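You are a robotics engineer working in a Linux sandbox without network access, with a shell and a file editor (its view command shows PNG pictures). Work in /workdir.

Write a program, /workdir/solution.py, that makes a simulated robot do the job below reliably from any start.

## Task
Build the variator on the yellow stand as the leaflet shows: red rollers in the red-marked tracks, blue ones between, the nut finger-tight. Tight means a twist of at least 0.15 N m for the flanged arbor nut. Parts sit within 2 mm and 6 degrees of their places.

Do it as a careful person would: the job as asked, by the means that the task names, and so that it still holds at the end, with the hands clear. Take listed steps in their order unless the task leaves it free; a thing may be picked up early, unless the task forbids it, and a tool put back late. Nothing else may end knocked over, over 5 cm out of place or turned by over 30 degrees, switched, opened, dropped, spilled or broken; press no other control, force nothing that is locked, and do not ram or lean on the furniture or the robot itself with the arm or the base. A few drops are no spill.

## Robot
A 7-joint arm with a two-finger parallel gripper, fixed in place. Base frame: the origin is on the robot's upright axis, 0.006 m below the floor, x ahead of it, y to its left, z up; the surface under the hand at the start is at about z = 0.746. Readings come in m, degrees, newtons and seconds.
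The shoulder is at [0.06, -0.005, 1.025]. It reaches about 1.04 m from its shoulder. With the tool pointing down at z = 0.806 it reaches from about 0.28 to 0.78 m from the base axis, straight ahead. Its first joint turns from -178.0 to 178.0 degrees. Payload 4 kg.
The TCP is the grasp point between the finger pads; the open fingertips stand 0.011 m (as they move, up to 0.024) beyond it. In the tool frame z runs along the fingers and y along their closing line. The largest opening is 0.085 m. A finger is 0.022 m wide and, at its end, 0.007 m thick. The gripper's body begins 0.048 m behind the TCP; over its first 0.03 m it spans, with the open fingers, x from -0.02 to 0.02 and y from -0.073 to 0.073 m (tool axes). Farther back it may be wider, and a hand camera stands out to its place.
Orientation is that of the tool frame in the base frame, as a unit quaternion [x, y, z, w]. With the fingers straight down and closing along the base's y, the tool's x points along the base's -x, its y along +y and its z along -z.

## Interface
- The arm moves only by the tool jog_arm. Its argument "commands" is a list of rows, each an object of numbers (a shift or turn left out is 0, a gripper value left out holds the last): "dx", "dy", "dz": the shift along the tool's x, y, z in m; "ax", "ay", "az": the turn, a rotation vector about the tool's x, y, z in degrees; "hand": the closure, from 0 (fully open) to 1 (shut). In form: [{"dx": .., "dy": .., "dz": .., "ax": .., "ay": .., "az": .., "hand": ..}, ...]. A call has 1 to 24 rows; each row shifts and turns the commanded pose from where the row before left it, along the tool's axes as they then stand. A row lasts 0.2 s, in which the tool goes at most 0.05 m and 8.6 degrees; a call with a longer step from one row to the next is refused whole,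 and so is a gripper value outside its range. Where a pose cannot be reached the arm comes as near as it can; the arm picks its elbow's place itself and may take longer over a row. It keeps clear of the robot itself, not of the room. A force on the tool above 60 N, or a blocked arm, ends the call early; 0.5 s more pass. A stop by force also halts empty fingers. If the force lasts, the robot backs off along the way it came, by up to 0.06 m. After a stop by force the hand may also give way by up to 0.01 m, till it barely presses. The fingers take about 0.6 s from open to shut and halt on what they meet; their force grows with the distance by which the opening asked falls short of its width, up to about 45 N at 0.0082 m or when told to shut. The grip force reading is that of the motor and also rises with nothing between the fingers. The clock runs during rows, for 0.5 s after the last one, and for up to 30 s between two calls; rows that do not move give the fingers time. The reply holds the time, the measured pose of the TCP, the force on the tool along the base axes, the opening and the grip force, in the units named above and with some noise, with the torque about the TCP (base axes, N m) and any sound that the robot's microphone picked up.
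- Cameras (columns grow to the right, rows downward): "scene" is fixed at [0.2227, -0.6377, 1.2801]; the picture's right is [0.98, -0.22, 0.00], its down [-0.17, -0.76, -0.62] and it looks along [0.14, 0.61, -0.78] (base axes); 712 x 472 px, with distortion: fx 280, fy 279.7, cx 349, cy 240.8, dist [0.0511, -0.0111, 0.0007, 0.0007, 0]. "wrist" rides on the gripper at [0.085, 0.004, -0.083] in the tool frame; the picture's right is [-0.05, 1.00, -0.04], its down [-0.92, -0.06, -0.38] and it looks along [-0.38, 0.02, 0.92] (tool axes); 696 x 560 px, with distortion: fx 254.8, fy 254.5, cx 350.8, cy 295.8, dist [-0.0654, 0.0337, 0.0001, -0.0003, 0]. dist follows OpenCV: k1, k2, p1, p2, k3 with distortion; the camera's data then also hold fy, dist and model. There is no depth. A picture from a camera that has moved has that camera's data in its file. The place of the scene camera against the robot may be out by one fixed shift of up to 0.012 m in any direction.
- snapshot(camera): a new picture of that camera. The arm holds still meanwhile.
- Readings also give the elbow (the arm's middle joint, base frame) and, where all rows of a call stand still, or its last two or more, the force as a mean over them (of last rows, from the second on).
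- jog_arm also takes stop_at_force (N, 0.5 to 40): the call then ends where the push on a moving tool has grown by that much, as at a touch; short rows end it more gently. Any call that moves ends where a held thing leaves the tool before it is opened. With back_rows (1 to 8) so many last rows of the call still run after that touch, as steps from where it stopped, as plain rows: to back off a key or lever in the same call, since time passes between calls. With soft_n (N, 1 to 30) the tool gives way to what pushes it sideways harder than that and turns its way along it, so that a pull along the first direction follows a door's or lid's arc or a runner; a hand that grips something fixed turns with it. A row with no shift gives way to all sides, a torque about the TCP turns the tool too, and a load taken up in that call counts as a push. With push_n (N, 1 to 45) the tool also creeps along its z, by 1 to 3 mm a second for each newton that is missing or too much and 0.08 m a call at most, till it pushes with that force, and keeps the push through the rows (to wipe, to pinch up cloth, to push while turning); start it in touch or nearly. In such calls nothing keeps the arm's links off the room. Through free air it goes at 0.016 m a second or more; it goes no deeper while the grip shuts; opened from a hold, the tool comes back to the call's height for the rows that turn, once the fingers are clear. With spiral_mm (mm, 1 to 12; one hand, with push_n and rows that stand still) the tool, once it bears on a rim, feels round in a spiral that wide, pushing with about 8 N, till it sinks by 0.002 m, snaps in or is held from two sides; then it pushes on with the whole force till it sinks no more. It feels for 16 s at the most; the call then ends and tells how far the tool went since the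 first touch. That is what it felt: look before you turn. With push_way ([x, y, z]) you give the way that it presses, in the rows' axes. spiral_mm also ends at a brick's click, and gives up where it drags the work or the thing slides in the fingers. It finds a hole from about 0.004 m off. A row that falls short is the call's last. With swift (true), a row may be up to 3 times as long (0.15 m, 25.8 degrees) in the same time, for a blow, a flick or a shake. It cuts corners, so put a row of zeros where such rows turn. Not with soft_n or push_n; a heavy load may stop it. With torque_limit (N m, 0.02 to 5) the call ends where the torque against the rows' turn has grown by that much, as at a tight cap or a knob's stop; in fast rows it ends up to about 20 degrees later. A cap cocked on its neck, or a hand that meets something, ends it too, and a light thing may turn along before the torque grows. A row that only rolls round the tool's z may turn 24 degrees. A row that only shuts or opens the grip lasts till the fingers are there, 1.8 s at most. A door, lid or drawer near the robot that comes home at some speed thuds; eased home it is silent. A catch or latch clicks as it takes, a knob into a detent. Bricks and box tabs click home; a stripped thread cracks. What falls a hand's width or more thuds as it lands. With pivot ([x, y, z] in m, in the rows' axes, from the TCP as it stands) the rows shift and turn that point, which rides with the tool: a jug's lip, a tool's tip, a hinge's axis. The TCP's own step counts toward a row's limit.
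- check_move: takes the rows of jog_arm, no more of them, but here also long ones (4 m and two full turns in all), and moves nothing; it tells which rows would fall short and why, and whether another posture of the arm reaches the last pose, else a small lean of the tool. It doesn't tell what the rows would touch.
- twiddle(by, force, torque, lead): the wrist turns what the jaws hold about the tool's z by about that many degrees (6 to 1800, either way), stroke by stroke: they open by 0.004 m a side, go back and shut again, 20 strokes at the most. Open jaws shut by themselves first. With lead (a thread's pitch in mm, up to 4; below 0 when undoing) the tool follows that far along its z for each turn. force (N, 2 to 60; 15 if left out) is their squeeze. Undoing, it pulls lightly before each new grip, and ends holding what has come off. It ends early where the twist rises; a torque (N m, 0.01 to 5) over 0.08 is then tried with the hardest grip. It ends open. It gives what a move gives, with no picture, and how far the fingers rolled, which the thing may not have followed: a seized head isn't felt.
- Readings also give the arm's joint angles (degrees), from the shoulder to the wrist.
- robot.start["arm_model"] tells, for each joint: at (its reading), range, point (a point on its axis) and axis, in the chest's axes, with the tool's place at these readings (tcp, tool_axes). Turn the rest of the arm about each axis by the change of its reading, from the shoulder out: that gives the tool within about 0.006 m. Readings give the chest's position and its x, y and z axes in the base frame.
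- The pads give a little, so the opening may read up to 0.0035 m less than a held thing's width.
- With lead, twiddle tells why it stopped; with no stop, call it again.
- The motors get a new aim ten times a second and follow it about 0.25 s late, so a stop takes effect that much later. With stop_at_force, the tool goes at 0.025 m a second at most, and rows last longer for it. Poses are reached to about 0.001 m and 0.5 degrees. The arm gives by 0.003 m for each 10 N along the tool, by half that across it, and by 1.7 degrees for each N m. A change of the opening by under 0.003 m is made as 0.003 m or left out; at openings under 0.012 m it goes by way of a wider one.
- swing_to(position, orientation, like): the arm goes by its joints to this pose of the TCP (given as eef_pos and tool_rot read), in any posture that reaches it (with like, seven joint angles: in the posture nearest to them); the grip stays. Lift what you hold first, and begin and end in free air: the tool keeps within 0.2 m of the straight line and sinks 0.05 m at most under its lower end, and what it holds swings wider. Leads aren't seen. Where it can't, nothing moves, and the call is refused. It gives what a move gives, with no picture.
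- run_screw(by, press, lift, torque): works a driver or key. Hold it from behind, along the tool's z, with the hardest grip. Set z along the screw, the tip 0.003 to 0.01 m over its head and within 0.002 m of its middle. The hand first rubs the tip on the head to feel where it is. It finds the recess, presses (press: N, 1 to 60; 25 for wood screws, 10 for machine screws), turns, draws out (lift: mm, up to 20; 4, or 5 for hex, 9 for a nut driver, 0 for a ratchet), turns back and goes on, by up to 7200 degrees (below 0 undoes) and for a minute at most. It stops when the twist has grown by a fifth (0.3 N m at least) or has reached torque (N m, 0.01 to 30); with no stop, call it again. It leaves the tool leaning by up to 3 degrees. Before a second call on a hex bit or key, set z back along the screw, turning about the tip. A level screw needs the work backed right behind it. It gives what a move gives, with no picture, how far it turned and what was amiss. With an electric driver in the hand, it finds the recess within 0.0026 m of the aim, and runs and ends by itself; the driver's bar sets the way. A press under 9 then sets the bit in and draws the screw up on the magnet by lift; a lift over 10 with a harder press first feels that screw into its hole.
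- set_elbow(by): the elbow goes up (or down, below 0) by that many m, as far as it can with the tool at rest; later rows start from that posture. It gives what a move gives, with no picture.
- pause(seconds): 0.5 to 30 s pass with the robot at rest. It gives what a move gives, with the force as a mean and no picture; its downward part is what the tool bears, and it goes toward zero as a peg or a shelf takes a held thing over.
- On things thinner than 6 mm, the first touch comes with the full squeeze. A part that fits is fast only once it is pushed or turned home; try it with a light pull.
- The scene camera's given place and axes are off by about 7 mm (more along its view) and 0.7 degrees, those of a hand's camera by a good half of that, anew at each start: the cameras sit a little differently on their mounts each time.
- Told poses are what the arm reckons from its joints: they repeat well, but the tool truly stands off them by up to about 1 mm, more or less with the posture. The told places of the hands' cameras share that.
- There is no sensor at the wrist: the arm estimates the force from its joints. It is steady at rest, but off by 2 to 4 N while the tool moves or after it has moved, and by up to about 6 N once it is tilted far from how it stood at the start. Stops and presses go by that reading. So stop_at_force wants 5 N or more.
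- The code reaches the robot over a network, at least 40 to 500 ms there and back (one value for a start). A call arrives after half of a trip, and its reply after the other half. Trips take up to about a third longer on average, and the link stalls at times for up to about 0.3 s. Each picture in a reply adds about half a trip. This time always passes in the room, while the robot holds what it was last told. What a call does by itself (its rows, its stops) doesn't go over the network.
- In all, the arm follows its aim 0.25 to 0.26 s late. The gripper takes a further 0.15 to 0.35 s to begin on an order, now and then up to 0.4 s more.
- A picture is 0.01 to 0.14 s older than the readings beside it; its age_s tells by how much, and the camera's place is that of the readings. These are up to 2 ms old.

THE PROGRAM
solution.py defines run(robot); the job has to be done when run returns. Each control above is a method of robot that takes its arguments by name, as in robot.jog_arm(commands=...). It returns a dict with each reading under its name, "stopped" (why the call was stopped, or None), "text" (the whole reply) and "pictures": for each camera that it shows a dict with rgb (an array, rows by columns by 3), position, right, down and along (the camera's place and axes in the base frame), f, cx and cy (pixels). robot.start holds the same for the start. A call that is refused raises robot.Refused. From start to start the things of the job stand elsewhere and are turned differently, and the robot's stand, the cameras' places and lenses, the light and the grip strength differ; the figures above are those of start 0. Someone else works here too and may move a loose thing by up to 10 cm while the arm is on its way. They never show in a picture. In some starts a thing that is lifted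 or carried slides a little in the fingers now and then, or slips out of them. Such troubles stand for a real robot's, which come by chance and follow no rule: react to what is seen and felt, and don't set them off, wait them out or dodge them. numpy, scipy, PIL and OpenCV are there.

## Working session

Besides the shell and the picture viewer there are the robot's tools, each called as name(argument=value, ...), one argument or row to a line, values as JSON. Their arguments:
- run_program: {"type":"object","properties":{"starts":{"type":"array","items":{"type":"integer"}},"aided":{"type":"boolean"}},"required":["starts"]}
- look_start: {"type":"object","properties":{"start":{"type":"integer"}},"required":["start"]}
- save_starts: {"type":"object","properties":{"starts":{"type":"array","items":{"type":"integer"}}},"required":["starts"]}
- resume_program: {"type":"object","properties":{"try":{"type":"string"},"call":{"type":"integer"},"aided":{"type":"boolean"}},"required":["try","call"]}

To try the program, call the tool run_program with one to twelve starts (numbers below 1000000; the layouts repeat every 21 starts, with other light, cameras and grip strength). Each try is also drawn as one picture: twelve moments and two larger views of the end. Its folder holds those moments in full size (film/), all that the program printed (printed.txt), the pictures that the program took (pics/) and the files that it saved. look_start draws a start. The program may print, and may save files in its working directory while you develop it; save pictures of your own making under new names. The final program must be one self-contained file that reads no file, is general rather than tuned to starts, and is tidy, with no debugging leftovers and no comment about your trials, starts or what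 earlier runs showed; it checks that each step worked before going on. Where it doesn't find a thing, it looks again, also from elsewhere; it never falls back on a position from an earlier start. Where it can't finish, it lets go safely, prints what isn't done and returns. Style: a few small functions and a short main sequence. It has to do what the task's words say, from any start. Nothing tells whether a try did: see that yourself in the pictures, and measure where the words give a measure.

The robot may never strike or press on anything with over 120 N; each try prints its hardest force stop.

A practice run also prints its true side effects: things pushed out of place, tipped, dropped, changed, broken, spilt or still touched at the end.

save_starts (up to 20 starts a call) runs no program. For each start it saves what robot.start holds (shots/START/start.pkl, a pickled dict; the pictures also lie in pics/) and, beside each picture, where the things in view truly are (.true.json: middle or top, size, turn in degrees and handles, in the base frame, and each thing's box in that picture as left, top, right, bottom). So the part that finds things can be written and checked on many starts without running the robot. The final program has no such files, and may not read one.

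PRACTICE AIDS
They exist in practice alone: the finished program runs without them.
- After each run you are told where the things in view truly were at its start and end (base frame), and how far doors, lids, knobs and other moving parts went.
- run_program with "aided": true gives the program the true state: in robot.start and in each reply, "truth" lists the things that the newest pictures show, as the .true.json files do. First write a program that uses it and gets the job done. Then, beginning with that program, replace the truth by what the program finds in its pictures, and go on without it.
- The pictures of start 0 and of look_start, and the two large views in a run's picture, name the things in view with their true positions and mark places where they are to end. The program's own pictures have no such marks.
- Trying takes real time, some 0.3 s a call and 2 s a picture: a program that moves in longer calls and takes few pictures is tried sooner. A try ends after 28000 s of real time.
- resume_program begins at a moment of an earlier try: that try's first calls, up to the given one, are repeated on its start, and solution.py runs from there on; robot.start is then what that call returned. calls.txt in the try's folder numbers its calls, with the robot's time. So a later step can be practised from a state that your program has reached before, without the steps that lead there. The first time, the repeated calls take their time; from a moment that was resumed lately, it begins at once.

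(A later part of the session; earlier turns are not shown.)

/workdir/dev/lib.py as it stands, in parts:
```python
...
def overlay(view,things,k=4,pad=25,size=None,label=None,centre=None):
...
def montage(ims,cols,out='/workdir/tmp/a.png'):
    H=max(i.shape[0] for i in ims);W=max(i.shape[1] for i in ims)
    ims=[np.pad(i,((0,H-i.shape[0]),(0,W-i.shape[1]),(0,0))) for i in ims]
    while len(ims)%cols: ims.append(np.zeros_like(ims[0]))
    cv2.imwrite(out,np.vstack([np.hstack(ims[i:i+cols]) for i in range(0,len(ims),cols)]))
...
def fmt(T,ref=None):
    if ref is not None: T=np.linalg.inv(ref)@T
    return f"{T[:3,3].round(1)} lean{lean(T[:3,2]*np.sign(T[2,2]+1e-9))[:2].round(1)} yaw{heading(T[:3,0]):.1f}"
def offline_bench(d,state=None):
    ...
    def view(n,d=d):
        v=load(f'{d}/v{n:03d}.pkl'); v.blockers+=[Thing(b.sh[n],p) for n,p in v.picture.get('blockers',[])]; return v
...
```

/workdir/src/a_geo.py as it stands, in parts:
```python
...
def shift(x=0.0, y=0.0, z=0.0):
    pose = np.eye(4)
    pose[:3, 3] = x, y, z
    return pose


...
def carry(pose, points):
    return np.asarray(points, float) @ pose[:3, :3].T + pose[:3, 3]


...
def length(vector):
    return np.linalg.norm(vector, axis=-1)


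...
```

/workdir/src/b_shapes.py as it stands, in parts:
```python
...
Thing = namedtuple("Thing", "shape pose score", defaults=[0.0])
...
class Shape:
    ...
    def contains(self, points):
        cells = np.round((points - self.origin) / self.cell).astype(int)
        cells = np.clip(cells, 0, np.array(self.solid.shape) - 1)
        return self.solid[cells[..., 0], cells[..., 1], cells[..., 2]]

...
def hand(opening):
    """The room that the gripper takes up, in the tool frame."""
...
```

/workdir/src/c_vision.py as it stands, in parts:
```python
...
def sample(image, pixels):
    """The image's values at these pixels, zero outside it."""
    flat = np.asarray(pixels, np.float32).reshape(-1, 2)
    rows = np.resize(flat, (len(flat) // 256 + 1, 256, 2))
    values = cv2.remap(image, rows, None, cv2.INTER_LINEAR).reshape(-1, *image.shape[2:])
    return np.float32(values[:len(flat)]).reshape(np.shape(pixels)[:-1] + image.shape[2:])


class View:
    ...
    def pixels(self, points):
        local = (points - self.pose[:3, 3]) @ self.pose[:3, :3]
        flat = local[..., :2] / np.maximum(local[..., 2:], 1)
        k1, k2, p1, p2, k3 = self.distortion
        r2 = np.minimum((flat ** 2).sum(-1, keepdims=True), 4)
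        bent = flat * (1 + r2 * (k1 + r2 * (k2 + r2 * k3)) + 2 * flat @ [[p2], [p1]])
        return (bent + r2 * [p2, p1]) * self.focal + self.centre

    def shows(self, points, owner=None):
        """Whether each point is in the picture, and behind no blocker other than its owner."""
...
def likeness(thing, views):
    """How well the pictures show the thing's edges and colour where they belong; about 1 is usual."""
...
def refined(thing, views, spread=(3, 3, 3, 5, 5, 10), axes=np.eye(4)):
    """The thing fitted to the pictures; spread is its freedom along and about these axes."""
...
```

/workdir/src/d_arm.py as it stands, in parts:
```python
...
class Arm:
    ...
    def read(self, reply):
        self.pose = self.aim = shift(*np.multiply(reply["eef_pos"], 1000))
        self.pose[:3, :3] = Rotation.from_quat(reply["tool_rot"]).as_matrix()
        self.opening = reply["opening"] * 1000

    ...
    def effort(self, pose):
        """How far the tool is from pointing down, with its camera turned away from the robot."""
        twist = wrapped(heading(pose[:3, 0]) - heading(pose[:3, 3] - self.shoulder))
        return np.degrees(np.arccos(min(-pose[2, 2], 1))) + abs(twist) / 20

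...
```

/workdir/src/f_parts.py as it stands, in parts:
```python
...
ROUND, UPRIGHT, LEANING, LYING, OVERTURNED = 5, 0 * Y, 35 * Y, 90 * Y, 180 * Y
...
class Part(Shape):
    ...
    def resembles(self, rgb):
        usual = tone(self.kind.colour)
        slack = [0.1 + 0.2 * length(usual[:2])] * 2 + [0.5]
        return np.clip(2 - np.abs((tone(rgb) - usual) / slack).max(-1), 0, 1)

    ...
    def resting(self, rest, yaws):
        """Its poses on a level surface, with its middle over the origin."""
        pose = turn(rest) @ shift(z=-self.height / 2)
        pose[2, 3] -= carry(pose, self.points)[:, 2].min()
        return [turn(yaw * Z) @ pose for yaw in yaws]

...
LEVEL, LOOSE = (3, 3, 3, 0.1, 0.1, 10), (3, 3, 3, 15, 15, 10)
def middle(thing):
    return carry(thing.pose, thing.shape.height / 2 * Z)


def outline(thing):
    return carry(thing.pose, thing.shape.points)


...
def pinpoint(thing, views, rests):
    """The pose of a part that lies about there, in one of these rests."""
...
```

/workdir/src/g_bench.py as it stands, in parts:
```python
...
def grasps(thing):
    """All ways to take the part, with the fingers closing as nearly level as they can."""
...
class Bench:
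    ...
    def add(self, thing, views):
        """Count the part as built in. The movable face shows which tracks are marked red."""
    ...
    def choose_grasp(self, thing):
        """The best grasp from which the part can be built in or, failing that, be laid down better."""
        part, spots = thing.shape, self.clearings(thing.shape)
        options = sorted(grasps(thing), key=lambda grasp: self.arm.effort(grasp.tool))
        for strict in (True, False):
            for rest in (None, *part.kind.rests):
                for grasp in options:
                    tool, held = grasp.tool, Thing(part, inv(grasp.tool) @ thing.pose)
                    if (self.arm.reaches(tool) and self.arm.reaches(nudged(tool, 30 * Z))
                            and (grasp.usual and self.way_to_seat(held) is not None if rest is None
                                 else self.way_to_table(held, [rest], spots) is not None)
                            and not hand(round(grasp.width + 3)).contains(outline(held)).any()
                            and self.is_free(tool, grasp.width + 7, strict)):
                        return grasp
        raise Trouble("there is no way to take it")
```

```bash
cd /workdir && cat dev/log.py dev/mk.py dev/lib.py dev/sum.py dev/f_park.py dev/lg; ls runs | tail -30; df -h . | tail -1
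```

```text
# ---- development logging
import pickle as _pk, traceback as _tb, time as _time
np.set_printoptions(precision=2,suppress=True,linewidth=200)
_LOG=open('log.txt','w')
_N=[0,None]
import threading as _th, os as _os
def _dog():
    t0=_time.monotonic(); e=_th.Event()
    while True:
        e.wait(1+_os.getpid()%7/7)
        if free<300 or _time.monotonic()-t0>4200: log('WATCHDOG',free); _os._exit(3)
_th.Thread(target=_dog,daemon=True).start()
cv2.setNumThreads(1)
MAXTRIES=3
class _Quit(BaseException): pass
def log(*a): print(f'[{_N[0]}]',*a,file=_LOG,flush=True)
def fmt(T,ref=None):
    if ref is not None: T=np.linalg.inv(ref)@T
    ax=T[:3,2]*np.sign(T[2,2]+1e-9)
    return f"{T[:3,3].round(1)} lean{lean(ax)[:2].round(1)} yaw{heading(T[:3,0]):.1f}"
def dif(a,b,frame=np.eye(4)): return ' '.join(str((x@frame[:3,:3]).round(1)) for x in difference(a,b))
_NAMES=dict(finned='finned',shim='brass',boss='long',movable='movable',red='red',blue='blue',ramp='notched',slide='slide',collar='short',washer='arbor w',nut='flanged')
def vs_truth(thing,frame=np.eye(4)):
    T=[t for t in _N[1].seen if t['name'].startswith(_NAMES[thing.shape.kind.name.split()[0]])]
    if not T: return ''
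    t=min(T,key=lambda t:length(np.array(t['centre'])*1000-middle(thing)))
    return f"truth{((np.array(t['centre'])*1000-middle(thing))@frame[:3,:3]).round(1)} t{t['tilt']}"
class Spy:
    def __init__(s,r): s.r=r; s.start=r.start; s.Refused=r.Refused; s.seen=[]; s.spun=[]; s.tries=0; _N[1]=s
    def __getattr__(s,name):
        def call(**k):
            try: rep=getattr(s.r,name)(**k)
            except s.Refused as e: log('REFUSED',name,e); raise
            _N[0]+=1; s.last=rep
            if name!='snapshot':
                o={a:b for a,b in k.items() if a not in('commands','position','orientation','like')}
                known=('time','eef_pos','tool_rot','contact_force','moment','opening','finger_force','joint','elbow','chest','mean force')
                extra=[l for l in rep['text'].split('\n') if not l.startswith(known)]
                log('   ',name,len(k.get('commands',[])),o or '',(np.array(rep['eef_pos'])*1000).round(1),'F',rep['contact_force'],'M',rep['moment'],'w',round(rep['opening']*1000,1),rep['finger_force'],'q347',[rep['joint angles'][i] for i in (2,3,6)],'t',rep['time'],'STOP' if rep['stopped'] else '')
                extra=[e for e in extra if 'by as much as was asked' not in e]
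                if extra: log('TEXT',name,extra)
            else: s.seen=rep.get('truth') or []
            return rep
        return call
def _wrap(owner,name):
    def deco(f):
        old=owner[name] if isinstance(owner,dict) else getattr(owner,name)
        def new(*a,**k): return f(old,*a,**k)
        owner.__setitem__(name,new) if isinstance(owner,dict) else setattr(owner,name,new)
    return deco
def _plain(things): return [(t.shape.kind.name if hasattr(t.shape,'kind') else None,t.pose) for t in things]
@_wrap(Eye,'look')
def _(old,self,blockers=()):
    v=old(self,blockers); v.n=_N[0]
    p=dict(v.picture,tool=v.tool,mount=self.mount,told=self.told,opening=self.arm.opening,armpose=self.arm.pose,truth=self.arm.robot.seen,blockers=_plain(blockers))
    p['rgb']=cv2.imencode('.png',p['rgb'])[1]
    _pk.dump(p,open(f'v{_N[0]:03d}.pkl','wb'))
    return v
@_wrap(globals(),'survey')
def _(old,eye):
    s,views=old(eye); log('cal',np.r_[difference(eye.mount,eye.told)],fmt(s.pose),'k',round(s.shape.size,3),round(s.score,2))
    _pk.dump((eye.told,eye.mount,s.pose,s.shape.size,{},[v.n for v in views]),open('cal.pkl','wb')); return s,views
@_wrap(Bench,'look_for')
def _(old,self,part,*a,**k):
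    n=len(self.loose); t=_time.process_time(); old(self,part,*a,**k); log('look_for',part.kind.name,f'{_time.process_time()-t:.0f}s',' '.join(f'{t.score:.2f} {(middle(t)-self.foot*Z).round()} t{length(lean(t.pose[:3,2])):.0f}' for t in self.loose[n:]),'MISSING' if self.missing(part) else '')
@_wrap(Bench,'choose_grasp')
def _(old,self,thing):
    t=_time.time(); g=old(self,thing); out=self.arm.outward(middle(thing))
    log(' grasp',thing.shape.kind.name,f'{thing.score:.2f}',(middle(thing)-self.foot*Z).round(1),f'r{length((middle(thing)-self.arm.shoulder)[:2]):.0f} t{length(lean(thing.pose[:3,2])):.0f}',vs_truth(thing,g.tool) if length(self.arm.pose[:3,3]-g.tool[:3,3])<40 else '',f'| tilt {np.degrees(np.arcsin(g.tool[2,0])):.0f} yaw {wrapped(heading(g.tool[:,0])-heading(out)):.0f} w {g.width:.1f}',f'{_time.time()-t:.0f}s'); return g
@_wrap(Bench,'register')
def _(old,self,views):
    b=list(self.built); old(self,views); f=self.face
    log(' register',difference(self.built[0].pose,b[0].pose)[0].round(1),*(['face',dif(self.built[f].pose,b[f].pose),f'{self.built[f].score:.2f} spin {wrapped(heading(self.built[f].pose[:,0])-heading(b[0].pose[:,0]),120):.1f}'] if f else []))
@_wrap(Fitter,'check_hold')
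def _(old,self,view):
    h=self.held; r=old(self,view); t=Thing(h.shape,view.tool@self.held.pose); log(' hold',(middle(self.held)-middle(h)).round(1),difference(self.held.pose,h.pose)[1].round(1),f'{likeness(t,[view]):.2f}',vs_truth(t,view.tool)); return r
@_wrap(Fitter,'insert')
def _(old,self,tool):
    n=_N[0]; feel=self.arm.feel; L=[]
    def f(*a,**k): r=feel(*a,**k); L.append(round(float(r)-2,1)); return r
    self.arm.feel=f
    try: r=old(self,tool)
    finally: del self.arm.feel; log(' insert',L)
    return r
@_wrap(globals(),'best_spin')
def _(old,*a,**k):
    r=old(*a,**k); _N[1].spun.append(r); return r
@_wrap(Bench,'confirm')
def _(old,self,part,views,least):
    S=[Thing(part,p) for p in self.seats(part)]; _N[1].spun=[]; r=old(self,part,views,least); L=_N[1].spun; t=L[-1]; seat=S[len(L)-1]
    log(' confirm' if r else ' NOT CONFIRMED',(middle(t)-middle(seat)).round(1),' '.join(f'{t.score:.2f}' for t in L),vs_truth(t)); return r
for _n in ('lay_down','seek'):
    @_wrap(Fitter,_n)
    def _(old,self,*a):
        log(' '+old.__name__.upper()); return old(self,*a)
@_wrap(Fitter,'attempt')
def _(old,self,part):
    b=self.bench
    if b.__dict__.get('held'): self.held=Thing(part,b.held[0][1]); self.origin=b.held[1]; self.arm.load=self.arm.opening; b.held=None
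    log('ATTEMPT',part.kind.name); _N[1].tries+=1
    if _N[1].tries>MAXTRIES+2*part.kind.count: raise _Quit()
    _pk.dump(dict(n=_N[0],told=self.eye.told,mount=self.eye.mount,foot=b.foot,size=b.size,leaflet=b.leaflet,built=_plain(b.built),loose=_plain(b.loose),bumps=b.bumps,blanks=b.blanks,held=(_plain([self.held])[0],self.origin) if self.arm.load else None,face=b.face,red_track=b.red_track),open(f'state{_N[0]:03d}.pkl','wb'))
    try: return old(self,part)
    except Trouble as e: log(' TROUBLE',e); raise
@_wrap(Bench,'__init__')
def _(old,self,eye):
    if not RESUME: return old(self,eye)
    d=_pk.loads(RESUME); _N[0]+=d['n']; eye.told,eye.mount=d['told'],d['mount']; self.blanks=[]; self.__dict__.update(d)
    self.arm,self.wrist=eye.arm,Shape(WRIST); self.parts=[Part(k,self.size) for k in KINDS]
    sh={p.kind.name:p for p in self.parts}; sh[None]=Shape(STAND,self.size)
    self.built,self.loose=([Thing(sh[n],p,1) for n,p in L] for L in (self.built,self.loose)); self.views=[eye.look()]
@_wrap(Fitter,'install')
def _(old,self,part):
    if sum(t.shape is part for t in self.bench.built)<part.kind.count:
        _N[1].tries=0
        try: old(self,part)
        except _Quit:
            log('SKIPPED',part.kind.name); print('SKIPPED',part.kind.name)
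            if part.radius>40 or part.kind.name in ('boss','collar'): raise
            self.withdraw()
@_wrap(globals(),'run')
def _(old,robot):
    try: old(Spy(robot))
    except _Quit: log('QUIT')
    except Exception: log(_tb.format_exc()); raise
    log('END',f'cpu {_time.process_time():.0f}','mem',__import__('resource').getrusage(0).ru_maxrss//1024)
import sys,glob
# mk.py [state.pkl] : development build (logging; resumes from a state).  mk.py final : the clean program
s=''.join(open(f).read() for f in sorted(glob.glob('/workdir/src/*.py')))
if sys.argv[1:]!=['final']:
    s+=open('/workdir/dev/log.py').read()
    s+='RESUME=%r\n'%(open(sys.argv[1],'rb').read() if len(sys.argv)>1 and sys.argv[1]!='-' else None)
    for f in sys.argv[2:]: s+=open(f).read()
compile(s,'solution.py','exec')
open('/workdir/solution.py','w').write(s)
import glob,pickle,sys,time
for f in sorted(glob.glob('/workdir/src/*.py')): exec(compile(open(f).read(),f,'exec'))
np.set_printoptions(precision=2,suppress=True,linewidth=200)
def old(f):
    p=pickle.load(open(f,'rb')); T=shift(*p['tcp']*1000); T[:3,:3]=p['R']; return p,T
def overlay(view,things,k=4,pad=25,size=None,label=None,centre=None):
    if not isinstance(things,list): things=[things]
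    px=[view.trace(t,view.visible_edges(t))[0] for t in things]
    a=view.pixels(carry(things[0].pose,things[0].shape.points))
    c=(a.min(0)+a.max(0))/2; r=min(300,(a.max(0)-a.min(0)).max()/2+pad)
    if size: k=size/(2*r)
    n=int(round(2*r*k))
    M=np.array([[k,0,-(c[0]-r)*k],[0,k,-(c[1]-r)*k]])
    im=cv2.warpAffine(view.rgb,M,(n,n),flags=cv2.INTER_CUBIC).clip(0,255).astype(np.uint8)[:,:,::-1].copy()
    for p,col in zip(px,[(0,255,0),(255,0,255),(0,255,255),(255,255,0)]*9):
        for q in p@M[:,:2].T+M[:,2]: cv2.circle(im,(int(q[0]*16),int(q[1]*16)),14,col,-1,cv2.LINE_AA,4)
    if label: cv2.putText(im,label,(3,14),0,.45,(0,0,255),1)
    return im
def montage(ims,cols,out='/workdir/tmp/a.png'):
    H=max(i.shape[0] for i in ims);W=max(i.shape[1] for i in ims)
    ims=[np.pad(i,((0,H-i.shape[0]),(0,W-i.shape[1]),(0,0))) for i in ims]
    while len(ims)%cols: ims.append(np.zeros_like(ims[0]))
    cv2.imwrite(out,np.vstack([np.hstack(ims[i:i+cols]) for i in range(0,len(ims),cols)]))
def load(f,mount=None):
    p=pickle.load(open(f,'rb'))
    if p['rgb'].ndim!=3: p['rgb']=cv2.imdecode(p['rgb'],1)
    v=View(p,p['tool']@(p['mount'] if mount is None else mount),[Thing(hand(round(p['opening'])),p['tool'])]); v.tool=p['tool']; v.n=int(f[-7:-4]); return v
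def dataset(d):
    c=pickle.load(open(d+'/cal.pkl','rb')); told,mount,pose,k,truth=c[:5]
    ns=c[5] if len(c)>5 else range(3,26,2)
    return Thing(Shape(STAND,k),pose),[load(f'{d}/v{n:03d}.pkl',mount) for n in ns],list(truth.values())
def fmt(T,ref=None):
    if ref is not None: T=np.linalg.inv(ref)@T
    return f"{T[:3,3].round(1)} lean{lean(T[:3,2]*np.sign(T[2,2]+1e-9))[:2].round(1)} yaw{heading(T[:3,0]):.1f}"
def offline_bench(d,state=None):
    class R: start=pickle.load(open('/workdir/shots/0/start.pkl','rb'))
    stand,V,T=dataset(d); b=Bench.__new__(Bench); b.arm=Arm(R); b.wrist=Shape(WRIST); b.views=V; b.size=stand.shape.size
    b.parts=[Part(k,b.size) for k in KINDS]; b.sh={p.kind.name:p for p in b.parts}; b.sh[None]=stand.shape
    b.blanks=[]
    if state is None:
        b.foot=stand.pose[:3,3]; b.leaflet=find_leaflet(V,b.foot,b.arm.outward(b.foot)); b.built=[stand]; b.loose=[]; b.bumps=[]; b.face=b.red_track=None; b.T=T
    else:
        b.__dict__.update(pickle.load(open(state if isinstance(state,str) else f'{d}/state{state:03d}.pkl','rb')))
        b.built,b.loose=([Thing(b.sh[n],p,1) for n,p in L] for L in (b.built,b.loose))
    def view(n,d=d):
        v=load(f'{d}/v{n:03d}.pkl'); v.blockers+=[Thing(b.sh[n],p) for n,p in v.picture.get('blockers',[])]; return v
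    b.view=view
    return b
import sys,glob,re
import numpy as np
def vec(s): return np.array([float(x) for x in s.replace(',',' ').split()])
for a in sys.argv[1:]:
  for d in sorted(glob.glob(f'/workdir/runs/{a}*' if 'start' not in a else f'/workdir/runs/{a}'),key=lambda d:int(d.split('start')[1])):
    print('==',d.split('/')[-1]); part=''; shown=''; spin=''
    for l in open(d+'/log.txt'):
        l=re.sub(' +',' ',l.rstrip()) if not re.match(r'\[\d+\]     ',l) else None
        if l is None: continue
        w=l.split(); k=w[1] if len(w)>1 else ''; V=[vec(x) for x in re.findall(r'\[([-\d., ]+)\]',l)][1:]; odd=True
        if k=='ATTEMPT': part=' '.join(w[2:]); continue
        if k=='cal': l=f'k {w[-2]}'; print('  ',l,'stand',round(np.hypot(V[1][0]-60,V[1][1]))); continue
        if k=='look_for' and part=='': odd='MISSING' in l or min(map(float,re.findall(r' (\d\.\d\d) ',l)))<.62
        if k=='grasp':
            t=re.search(r'truth\[([^\]]+)\]',l); tilt=abs(int(re.search(r'tilt (-?\d+)',l)[1])); sc=float(re.search(r' (\d\.\d\d) ',l)[1])
            odd=(t is not None and (2<np.abs(vec(t[1])).max() or tilt>12 or sc<.85)) or int(w[-1][:-1])>5
        if k=='register':
            odd=np.abs(V[0]).max()>1
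            if 'spin' in l: spin=w[-1]
        if k=='hold': odd=np.abs(V[0]).max()>1.2 or np.abs(V[1]).max()>3 or (len(V)>2 and np.abs(V[2]).max()>2)
        if k=='insert': odd=len(V[0])>2 or V[0][-1]>1.5
        if k=='confirm': odd=len(V)>1 and np.abs(V[1]).max()>(4.5 if 'roller' in part else 2)
        if k=='TEXT': odd='fingers rolled' not in l or ('stopped' in l and 'rose to the torque' not in l); l=l.replace('; the commanded pose is now the measured one','')
        if k=='NO' and w[2]=='pick' and last=='NO': odd=False
        if k=='TROUBLE' and 'slipped' in l: odd=False
        if k=='END': l+=' spin '+spin+' | '+open(d+'/printed.txt').read().strip()[:70] if glob.glob(d+'/printed.txt') else ''
        last=k
        if odd:
            print('  ',(part+': ' if part!=shown else '')+l[:170]); shown=part

_DONE=set()
@_wrap(Fitter,'line_up')
def _(old,self):
    n=self.held.shape.kind.name
    if n in ('shim','washer') and n not in _DONE: _DONE.add(n); raise Trouble('FAULT park')
    return old(self)
#!/bin/bash
grep -v '^\[[0-9]*\]     ' runs/$1*/log.txt | tr -s ' '

## WARNING: programs run in THIS sandbox (4 GB, 2 CPUs). 10 starts at once thrashed and cost 8 hours. Max 6 per call; dev build has a watchdog.
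017_start0
017_start2
017_start3
018_start0
019_start0
019_start2
019_start3
019_start8
020_start3
021_start3
022_start1
022_start10
022_start11
022_start2
022_start3
022_start4
022_start5
022_start6
022_start7
022_start9
023_start1
023_start3
023_start4
023_start6
023_start7
024_start10
024_start4
024_start6
024_start7
024_start9
/dev/vda        252G  4.3G   77G   6% /
```

View /workdir/start0/pics/000_scene.png

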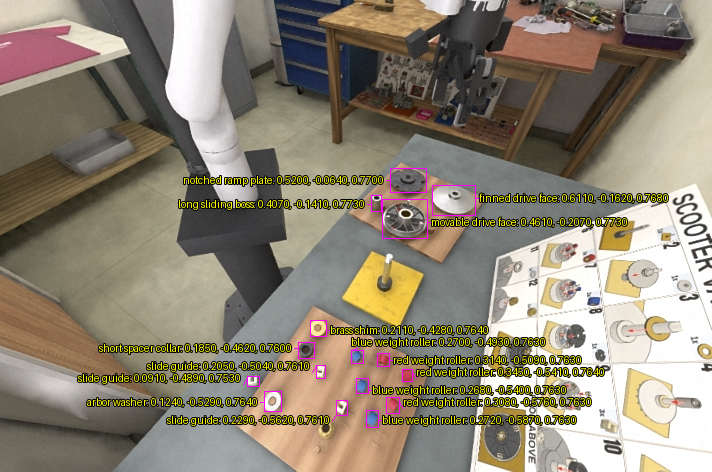

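```bash
cd /workdir && for r in 024_start9 024_start10; do echo == $r; dev/lg $r | grep -v "look_for\|register" | cut -c1-170 | head -60; done
```

```text
== 024_start9
[27] cal [-3.07 -4.3 1.09 0.45 -0.25 0.15] [ 565.8 -385.5 739.1] lean[0. 0.] yaw-118.3 k 0.982 0.96
[27] ATTEMPT finned face
[27] grasp finned face 0.98 [ 754.9 -100.1 23.3] r702 t0 | tilt 0 yaw -2 w 29.8 0s
[34] grasp finned face 0.92 [ 755.2 -100.1 24.3] r702 t0 truth[-0.2 -0.1 0.4] t0 | tilt -0 yaw 2 w 29.8 0s
[43] hold [ 0.2 -0.1 0.2] [ 0. 0.1 -0. ] 0.70 truth[-0.2 -0.6 0.4] t0
[47] insert [-3.1]
[55] confirm [-0.3 0.5 0.6] 0.77 truth[ 0.4 -0.2 0.1] t0
[55] ATTEMPT shim
[55] TROUBLE there is no way to take it
[55] ATTEMPT shim
[55] SEEK
[63] TROUBLE there is no way to take it
[63] ATTEMPT shim
[63] SEEK
[70] TROUBLE there is no way to take it
[70] ATTEMPT shim
[70] SEEK
[77] TROUBLE there is no way to take it
[77] ATTEMPT shim
[77] SEEK
[84] TROUBLE there is no way to take it
[84] ATTEMPT shim
[84] SKIPPED shim
[84] ATTEMPT boss
[84] grasp boss 1.04 [ 573.7 -131.5 27.7] r530 t0 | tilt 0 yaw -0 w 23.6 0s
[91] TROUBLE it is not where it was seen
[91] ATTEMPT boss
[91] SEEK
[99] grasp boss 1.18 [608. -83.6 27.8] r554 t0 | tilt 0 yaw -1 w 23.6 0s
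[106] grasp boss 1.01 [607.9 -83.5 27.7] r554 t0 truth[-0. -0.5 -1.1] t0 | tilt -0 yaw 0 w 23.6 0s
[110] TEXT jog_arm ['stopped in row 3: the held thing left the tool; the commanded pose is now the measured one']
[110] TROUBLE it slipped out of the fingers
[110] ATTEMPT boss
[110] SEEK
[118] grasp boss 1.01 [607.7 -83.7 27.2] r554 t0 | tilt 0 yaw -2 w 23.6 0s
[125] grasp boss 1.05 [607.6 -83.8 26.9] r554 t0 truth[ 0.4 0.2 -1.9] t0 | tilt -0 yaw -1 w 23.6 0s
[134] hold [-0.5 0. 0.1] [ 0.1 -0.5 0. ] 0.80 truth[ 1. -0. -1.7] t0
[137] insert [-2.6]
[145] confirm [ 0.8 -0.1 -0.2] 0.62 truth[-0.7 -0.5 -0.9] t0
[145] ATTEMPT movable face
[145] grasp movable face 0.97 [ 663.8 -198.2 27.6] r636 t0 | tilt -0 yaw 20 w 34.0 0s
[153] grasp movable face 1.07 [ 663.8 -198.2 28.2] r636 t0 truth[ 0.2 -0.2 -0.6] t0 | tilt -0 yaw 20 w 34.0 0s
[162] hold [ 0.4 -0. 0.1] [ 0.1 0.6 -0.2] 1.03 truth[-0.5 -0.5 -0.5] t0
[165] insert [-1.2]
[173] confirm [-1.5 0.5 -1.2] 0.98 truth[-0.2 0.1 0.1] t0
[173] ATTEMPT red roller
[173] grasp red roller 0.87 [ 453.8 -546.7 18.2] r674 t90 | tilt 0 yaw -38 w 13.7 0s
[181] grasp red roller 1.11 [ 453.7 -546.2 17.9] r673 t90 truth[-0.2 -0.3 0.1] t0 | tilt 0 yaw -39 w 13.7 0s
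[193] insert [-2.1]
[201] confirm [0.5 0.7 0. ] 0.00 0.02 0.00 0.00 0.79 truth[ 0.1 -0.1 -0.4] t22
[201] ATTEMPT red roller
[201] grasp red roller 0.76 [ 452.4 -618.5 17.5] r733 t90 | tilt 5 yaw -49 w 13.7 0s
[209] grasp red roller 1.06 [ 452.4 -618.1 17.7] r732 t90 truth[-0.3 -0.5 -0.2] t0 | tilt 5 yaw -48 w 13.7 0s
[221] insert [-2.2]
[229] confirm [-0.4 0.2 -0. ] 0.79 truth[ 0.6 0.4 -0.3] t8
[229] ATTEMPT red roller
[229] grasp red roller 0.93 [ 303.6 -438.8 18.9] r502 t90 | tilt 0 yaw -21 w 13.7 0s
[237] grasp red roller 1.18 [ 302.9 -438.4 17.5] r501 t90 truth[ 0.6 -0.1 -0.3] t0 | tilt 0 yaw -25 w 13.7 0s
[243] TEXT swing_to ['heard: thud', 'stopped: the held thing left the tool; the commanded pose is now the measured one']
[243] TROUBLE it slipped out of the fingers
== 024_start10
[27] cal [ 0.08 -0.3 0.41 -0.2 -0.29 -0.45] [ 427.3 -452.1 734.4] lean[0. 0.] yaw-152.7 k 0.978 1.01
[27] ATTEMPT finned face
[27] grasp finned face 0.99 [ 708.5 -229.4 23.4] r688 t0 | tilt 0 yaw 2 w 29.7 0s
[34] grasp finned face 0.99 [ 709. -229.6 24. ] r688 t0 truth[0.1 0.4 0.5] t0 | tilt -0 yaw 2 w 29.7 0s
[43] hold [0.1 0.1 0.1] [-0.2 -0.1 -0. ] 0.89 truth[-0.2 0.2 0.8] t0
[47] insert [-2.5]
[55] confirm [0.8 0. 0.6] 0.87 truth[0.2 0. 0. ] t0
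[55] ATTEMPT shim
[55] TROUBLE there is no way to take it
[55] ATTEMPT shim
[55] SEEK
[63] TROUBLE there is no way to take it
[63] ATTEMPT shim
[63] SEEK
[70] TROUBLE there is no way to take it
[70] ATTEMPT shim
[70] SEEK
[77] TROUBLE there is no way to take it
[77] ATTEMPT shim
[77] SEEK
[84] TROUBLE there is no way to take it
[84] ATTEMPT shim
[84] SKIPPED shim
[84] ATTEMPT boss
[84] TROUBLE there is no way to take it
[84] ATTEMPT boss
[84] SEEK
[91] TROUBLE there is no way to take it
[91] ATTEMPT boss
[91] SEEK
[98] TROUBLE there is no way to take it
[98] ATTEMPT boss
[98] SEEK
[105] TROUBLE there is no way to take it
[105] ATTEMPT boss
[105] SEEK
[112] TROUBLE there is no way to take it
[112] ATTEMPT boss
[112] SKIPPED boss
[112] QUIT
[112] END cpu 417 mem 327
```

```bash
cd /workdir && cat > tmp/t1.py <<'E'
exec(open('dev/lib.py').read())
b=offline_bench('runs/024_start10',55)
for t in b.loose:
    G=sorted(grasps(t),key=lambda g:b.arm.effort(g.tool))
    g=G[0]; held=Thing(t.shape,inv(g.tool)@t.pose)
    print(t.shape.kind.name,g.width,[hand(round(g.width+e)).contains(outline(held)).sum() for e in (3,4,5,6,7)])
nut=b.sh['nut']
t=Thing(nut,shift(500,-300,b.foot[2])@nut.resting(OVERTURNED,[0])[0])
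seen=set()
for g in sorted(grasps(t),key=lambda g:b.arm.effort(g.tool)):
    if g.width in seen: continue
    seen.add(g.width)
    held=Thing(t.shape,inv(g.tool)@t.pose)
    print('overturned nut',g.width,[hand(round(g.width+e)).contains(outline(held)).sum() for e in (3,4,5,6,7)])
E
python3 tmp/t1.py; python3 dev/sum.py 024_start9 | cut -c1-170 | head -70
```

```text
movable face 33.83613772705695 [np.int64(0), np.int64(0), np.int64(0), np.int64(0), np.int64(0)]
ramp plate 41.07276833920207 [np.int64(0), np.int64(0), np.int64(0), np.int64(0), np.int64(0)]
boss 23.4701533366869 [np.int64(58), np.int64(0), np.int64(0), np.int64(0), np.int64(0)]
nut 23.861322558965014 [np.int64(0), np.int64(0), np.int64(0), np.int64(0), np.int64(0)]
collar 25.425999448077473 [np.int64(0), np.int64(0), np.int64(0), np.int64(0), np.int64(0)]
slide guide 15.6467688911246 [np.int64(0), np.int64(0), np.int64(0), np.int64(0), np.int64(0)]
slide guide 15.6467688911246 [np.int64(0), np.int64(0), np.int64(0), np.int64(0), np.int64(0)]
slide guide 11.148322834926278 [np.int64(38), np.int64(0), np.int64(0), np.int64(0), np.int64(0)]
red roller 17.21144578023706 [np.int64(0), np.int64(0), np.int64(0), np.int64(0), np.int64(0)]
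red roller 13.690922779734025 [np.int64(0), np.int64(0), np.int64(0), np.int64(0), np.int64(0)]
red roller 17.21144578023706 [np.int64(0), np.int64(0), np.int64(0), np.int64(0), np.int64(0)]
blue roller 17.21144578023706 [np.int64(0), np.int64(0), np.int64(0), np.int64(0), np.int64(0)]
blue roller 17.21144578023706 [np.int64(0), np.int64(0), np.int64(0), np.int64(0), np.int64(0)]
blue roller 17.21144578023706 [np.int64(0), np.int64(0), np.int64(0), np.int64(0), np.int64(0)]
washer 27.38184555946805 [np.int64(12), np.int64(0), np.int64(0), np.int64(0), np.int64(0)]
overturned nut 23.861322558965014 [np.int64(0), np.int64(0), np.int64(0), np.int64(0), np.int64(0)]
overturned nut 18.58053805821046 [np.int64(48), np.int64(36), np.int64(20), np.int64(20), np.int64(20)]
== 024_start9
   k 0.982 stand 636
   shim: [55] TROUBLE there is no way to take it
   [55] SEEK
   [63] look_for shim 2s 0.90 [ 359. -410. 18.] t0
   [63] TROUBLE there is no way to take it
   [63] SEEK
   [70] look_for shim 2s 0.86 [ 359. -410. 18.] t0
   [70] TROUBLE there is no way to take it
   [70] SEEK
   [77] look_for shim 2s 0.79 [ 359. -410. 19.] t0
   [77] TROUBLE there is no way to take it
   [77] SEEK
   [84] look_for shim 2s 0.98 [ 359. -410. 18.] t0
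   [84] TROUBLE there is no way to take it
   [84] SKIPPED shim
   boss: [91] TROUBLE it is not where it was seen
   [91] SEEK
   [99] look_for boss 2s 1.18 [608. -84. 28.] t0
   [110] TEXT jog_arm ['stopped in row 3: the held thing left the tool']
   [110] SEEK
   [118] look_for boss 2s 1.01 [608. -84. 27.] t0
   red roller: [243] TEXT swing_to ['heard: thud', 'stopped: the held thing left the tool']
   [243] SEEK
   [250] look_for red roller 4s 0.59 [ 266. -439. 3.] t90
   [257] grasp red roller 1.11 [ 266. -439.8 6.9] r486 t0 truth[ 0.2 0.1 -0.1] t90 | tilt -30 yaw 1 w 17.3 1s
   [265] grasp red roller 0.95 [ 266.2 -440.4 7.8] r486 t0 truth[ 0.1 -0. 1.1] t90 | tilt -30 yaw -2 w 17.3 1s
   [269] TROUBLE it cannot be built in as it is held
   [269] LAY_DOWN
   [276] grasp red roller 0.00 [ 481.6 -302.4 16. ] r519 t90 truth[ 95.3 -18.3 -44.7] t22 | tilt 5 yaw -24 w 13.7 0s
   blue roller: [345] TEXT jog_arm ['heard: thud', 'stopped in row 5: the held thing left the tool']
   [345] SEEK
   [352] look_for blue roller 5s 1.08 [ 427. -576. 17.] t90
   ramp plate: [419] TEXT jog_arm ['stopped in row 3: the held thing left the tool']
   [419] SEEK
   [427] look_for ramp plate 6s 0.98 [650. -12. 25.] t0
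   [438] TEXT jog_arm ['stopped in row 3: the held thing left the tool']
   [438] SEEK
   [446] look_for ramp plate 6s 1.00 [651. -13. 25.] t0
   slide guide: [481] TROUBLE it is not where it was seen
   [481] SEEK
   [489] look_for slide guide 10s 0.86 [ 467. -513. 15.] t0
   [496] TROUBLE it is not where it was seen
   [496] SEEK
   [504] look_for slide guide 10s 0.89 [ 467. -513. 16.] t0
   [511] TROUBLE it is not where it was seen
   [511] SEEK
   [519] look_for slide guide 66s MISSING
   [525] look_for slide guide 69s MISSING
   [525] NOT CONFIRMED [-0.1 -0.6 -0. ] 0.02 0.00 0.02 truth[ -77.4 -165.7 -69.8] t0
   [541] look_for slide guide 254s MISSING
   [568] SEEK
   [576] look_for slide guide 73s MISSING
   [582] look_for slide guide 69s MISSING
   [582] NOT CONFIRMED [-0. -0.5 -0.2] 0.03 0.01 truth[ 65. -40.9 -1.3] t0
   [598] look_for slide guide 244s MISSING
   [605] TROUBLE it is not where it was seen
   [605] SEEK
   [613] look_for slide guide 73s 0.78 [ 344. -381. 16.] t0 MISSING
   [619] look_for slide guide 69s MISSING
   [619] NOT CONFIRMED [-0. -0.5 -0.1] -0.01 0.05 truth[ 65. -40.9 -1.3] t0
   [635] look_for slide guide 239s MISSING
   [642] TROUBLE it is not where it was seen
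   [642] SEEK
   [650] look_for slide guide 74s MISSING
   [656] look_for slide guide 66s MISSING
   [656] NOT CONFIRMED [-0.1 -0.6 -0.2] -0.04 -0.01 truth[ 65.1 -40.7 -1.3] t0
   [672] look_for slide guide 241s 0.95 [ 344. -381. 16.] t0 MISSING
   [679] TROUBLE it is not where it was seen
   [679] SEEK
```

```bash
cd /workdir && sed -i 's/hand(round(grasp.width + 3))/hand(round(grasp.width + 7))/' src/g_bench.py && ls runs/024_start9/v4[7-9]*.pkl runs/024_start9/v5[01]*.pkl runs/024_start9/v60*.pkl runs/024_start9/v64*.pkl runs/024_start9/state* | tr '\n' ' '; grep -n "^\[4[789][0-9]\]" runs/024_start9/log.txt | cut -c1-190 | head -40
```

```text
runs/024_start9/state027.pkl runs/024_start9/state055.pkl runs/024_start9/state063.pkl runs/024_start9/state070.pkl runs/024_start9/state077.pkl runs/024_start9/state084.pkl runs/024_start9/state091.pkl runs/024_start9/state110.pkl runs/024_start9/state145.pkl runs/024_start9/state173.pkl runs/024_start9/state201.pkl runs/024_start9/state229.pkl runs/024_start9/state243.pkl runs/024_start9/state269.pkl runs/024_start9/state304.pkl runs/024_start9/state332.pkl runs/024_start9/state345.pkl runs/024_start9/state379.pkl runs/024_start9/state407.pkl runs/024_start9/state419.pkl runs/024_start9/state438.pkl runs/024_start9/state473.pkl runs/024_start9/state481.pkl runs/024_start9/state496.pkl runs/024_start9/state511.pkl runs/024_start9/state568.pkl runs/024_start9/state605.pkl runs/024_start9/state642.pkl runs/024_start9/state679.pkl runs/024_start9/state709.pkl runs/024_start9/state738.pkl runs/024_start9/v471.pkl runs/024_start9/v473.pkl runs/024_start9/v478.pkl runs/024_start9/v481.pkl runs/024_start9/v485.pkl runs/024_start9/v487.pkl runs/024_start9/v489.pkl runs/024_start9/v493.pkl runs/024_start9/v496.pkl runs/024_start9/v500.pkl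 runs/024_start9/v502.pkl runs/024_start9/v504.pkl runs/024_start9/v508.pkl runs/024_start9/v511.pkl runs/024_start9/v515.pkl runs/024_start9/v517.pkl runs/024_start9/v519.pkl runs/024_start9/v602.pkl runs/024_start9/v605.pkl runs/024_start9/v609.pkl runs/024_start9/v642.pkl runs/024_start9/v646.pkl runs/024_start9/v648.pkl 482:[470]     jog_arm 2  [ 521.6 -350.3  905.6] F [-0.6, 0.5, -0.2] M [-0.02, -0.16, 0.03] w 44.3 0.0 q347 [-0.1, 68.1, 35.5] t 1006.1 
483:[472]     jog_arm 3  [ 464.7 -418.9  905.7] F [1.0, 0.7, 0.2] M [-0.2, 0.11, -0.02] w 44.3 0.0 q347 [-0.1, 67.5, 44.4] t 1008.1 
484:[473]  confirm [ 0.2  0.3 -0.5] 0.83 truth[ 0.4 -0.2 -0.3] t0
485:[473] ATTEMPT slide guide
486:[473]  grasp slide guide 1.05 [ 467.1 -513.    15.7] r655 t0  | tilt 0 yaw -72 w 15.7 0s
487:[474]     jog_arm 2  [ 464.9 -418.1  938.6] F [-0.8, 0.5, 0.6] M [-0.03, -0.31, 0.2] w 44.3 0.1 q347 [0.0, 64.3, 44.3] t 1010.1 
488:[475]     swing_to 0  [ 500.6 -463.5  938.8] F [-0.7, 0.7, 0.4] M [-0.12, -0.08, 0.09] w 44.3 0.0 q347 [0.9, 46.1, -76.5] t 1017.2 
489:[476]     jog_arm 1  [ 500.7 -463.3  939.1] F [-0.7, 0.7, 0.4] M [-0.14, -0.11, 0.09] w 22.5 0.0 q347 [0.9, 46.2, -76.5] t 1018.6 
490:[477]     jog_arm 4  [ 500.1 -463.1  834.2] F [-0.5, 0.0, 0.4] M [-0.03, -0.14, -0.04] w 22.5 0.0 q347 [1.6, 56.3, -76.0] t 1020.3 
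491:[479]     jog_arm 3  [ 466.6 -513.4  824.3] F [-1.0, 0.6, -0.9] M [-0.23, -0.32, 0.06] w 22.5 0.0 q347 [1.8, 51.3, -70.7] t 1023.3 
492:[480]     jog_arm 5 {'stop_at_force': 7} [ 466.8 -513.3  801.3] F [0.0, -0.2, -0.5] M [-0.06, -0.11, 0.08] w 22.5 0.0 q347 [0.7, 52.6, -71.2] t 1025.2 
493:[481]  TROUBLE it is not where it was seen
494:[481] ATTEMPT slide guide
495:[481]  SEEK
496:[482]     jog_arm 5  [ 467.1 -512.8  939.3] F [-1.4, -0.6, 0.8] M [0.09, -0.2, -0.04] w 22.5 0.0 q347 [1.9, 40.3, -71.1] t 1029.2 
497:[483]     jog_arm 1  [ 466.8 -512.8  939.5] F [-0.6, 0.8, 0.8] M [-0.15, -0.18, 0.06] w 84.8 0.1 q347 [1.9, 40.3, -71.1] t 1031.2 
498:[484]     swing_to 0  [ 522.3 -503.9  965.4] F [-0.3, -0.3, -0.1] M [0.11, -0.15, -0.05] w 84.8 0.1 q347 [0.9, 28.5, 0.8] t 1035.8 
499:[486]     swing_to 0  [ 424.9 -451.6  966.3] F [-0.4, -0.7, 0.1] M [0.08, -0.13, 0.05] w 84.8 0.0 q347 [1.2, 62.4, 1.1] t 1038.8 
500:[488]     swing_to 0  [ 425.9 -572.   965.5] F [-0.2, -0.2, 0.2] M [0.02, -0.16, -0.04] w 84.8 0.1 q347 [3.5, 20.4, 1.2] t 1042.3 
501:[489] look_for slide guide 10s 0.86 [ 467. -513.   15.] t0 
502:[489]  grasp slide guide 0.86 [ 467.1 -512.8   15.4] r655 t0  | tilt -0 yaw -70 w 15.7 0s
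503:[490]     swing_to 0  [ 499.8 -461.8  939. ] F [-1.3, 0.0, 0.5] M [0.07, -0.48, 0.16] w 84.8 0.0 q347 [2.0, 47.1, -74.6] t 1057.4 
504:[491]     jog_arm 1  [ 499.7 -461.9  938.7] F [-1.4, -0.1, 0.5] M [0.06, -0.48, 0.12] w 22.5 0.0 q347 [2.0, 47.1, -74.6] t 1059.2 
505:[492]     jog_arm 4  [ 498.5 -462.4  833.6] F [-0.5, 1.2, 0.6] M [-0.16, -0.1, 0.0] w 22.5 0.0 q347 [0.9, 56.7, -75.3] t 1060.8 
506:[494]     jog_arm 3  [ 466.9 -512.2  823.8] F [-0.5, -0.2, 0.8] M [0.02, -0.17, 0.01] w 22.5 0.0 q347 [1.3, 51.6, -70.1] t 1064.2 
507:[495]     jog_arm 5 {'stop_at_force': 7} [ 466.3 -511.6  800.9] F [-0.6, 0.7, 0.3] M [-0.12, -0.09, 0.21] w 22.5 0.0 q347 [1.4, 53.0, -70.0] t 1066.0 
508:[496]  TROUBLE it is not where it was seen
509:[496] ATTEMPT slide guide
510:[496]  SEEK
511:[497]     jog_arm 5  [ 466.2 -512.9  939.2] F [-0.3, 1.2, -0.5] M [-0.17, -0.2, 0.08] w 22.5 0.0 q347 [2.5, 40.0, -69.8] t 1070.6 
512:[498]     jog_arm 1  [ 466.4 -512.8  939.1] F [-0.3, 1.3, -0.3] M [-0.14, -0.21, 0.07] w 85.3 0.1 q347 [2.5, 40.0, -69.8] t 1072.4 
513:[499]     swing_to 0  [ 521.8 -502.3  965.7] F [-0.9, 0.6, 1.3] M [-0.01, -0.26, -0.09] w 85.3 0.1 q347 [-1.5, 29.3, 0.0] t 1077.0 
```

```bash
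cd /workdir && cat > tmp/t2.py <<'E'
exec(open('dev/lib.py').read())
d='runs/024_start9'
b=offline_bench(d,473)
g=[t for t in b.loose if t.shape.kind.name=='slide guide']
ims=[]
for t in g: print(fmt(t.pose))
t=min(g,key=lambda t:length(middle(t)[:2]-[467,-513]))
for ns in ((478,481),(493,496)):
    V=[b.view(n) for n in ns]
    s=pinpoint(t,V,t.shape.kind.rests); print(fmt(s.pose),s.score,[likeness(s,[v]) for v in V])
    r=refined(t,V,LEVEL); print(fmt(r.pose),r.score,[likeness(r,[v]) for v in V])
    for v in V:
        body=carry(s.pose,s.shape.body); c=sample(v.rgb,v.pixels(body[v.shows(body,s.shape)])); print(len(c),c.mean(0),s.shape.resembles(c.mean(0)))
        ims+=[overlay(v,s,size=400)]
montage(ims,4)
E
python3 tmp/t2.py
```

```text
[ 467.1 -513.   748. ] lean[-0.  0.] yaw-123.4
[ 343.8 -381.1  748.3] lean[0. 0.] yaw45.9
[ 406.6 -513.5  748.6] lean[-0.  0.] yaw-78.6
[ 467.2 -512.6  747.9] lean[0. 0.] yaw-122.2 0.5977044304344817 [np.float64(0.5578470926140815), np.float64(0.5247873474181871)]
[ 467.2 -512.6  747.9] lean[-0.  0.] yaw-122.2 0.5990733477747803 [np.float64(0.5585247635271398), np.float64(0.5265892248951037)]
40 [245.88 239.07 203.55] 1.0
40 [241.23 232.73 194.6 ] 1.0
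[ 467.1 -513.   748.9] lean[0. 0.] yaw-122.2 0.6500754006358264 [np.float64(0.6559275010502572), np.float64(0.5215675642523717)]
[ 467.1 -513.   748.9] lean[0. 0.] yaw-122.2 0.6463099622976688 [np.float64(0.6502593537865169), np.float64(0.5204152949036004)]
40 [238.2  229.38 194.85] 1.0
40 [236.3  222.52 183.77] 1.0
```

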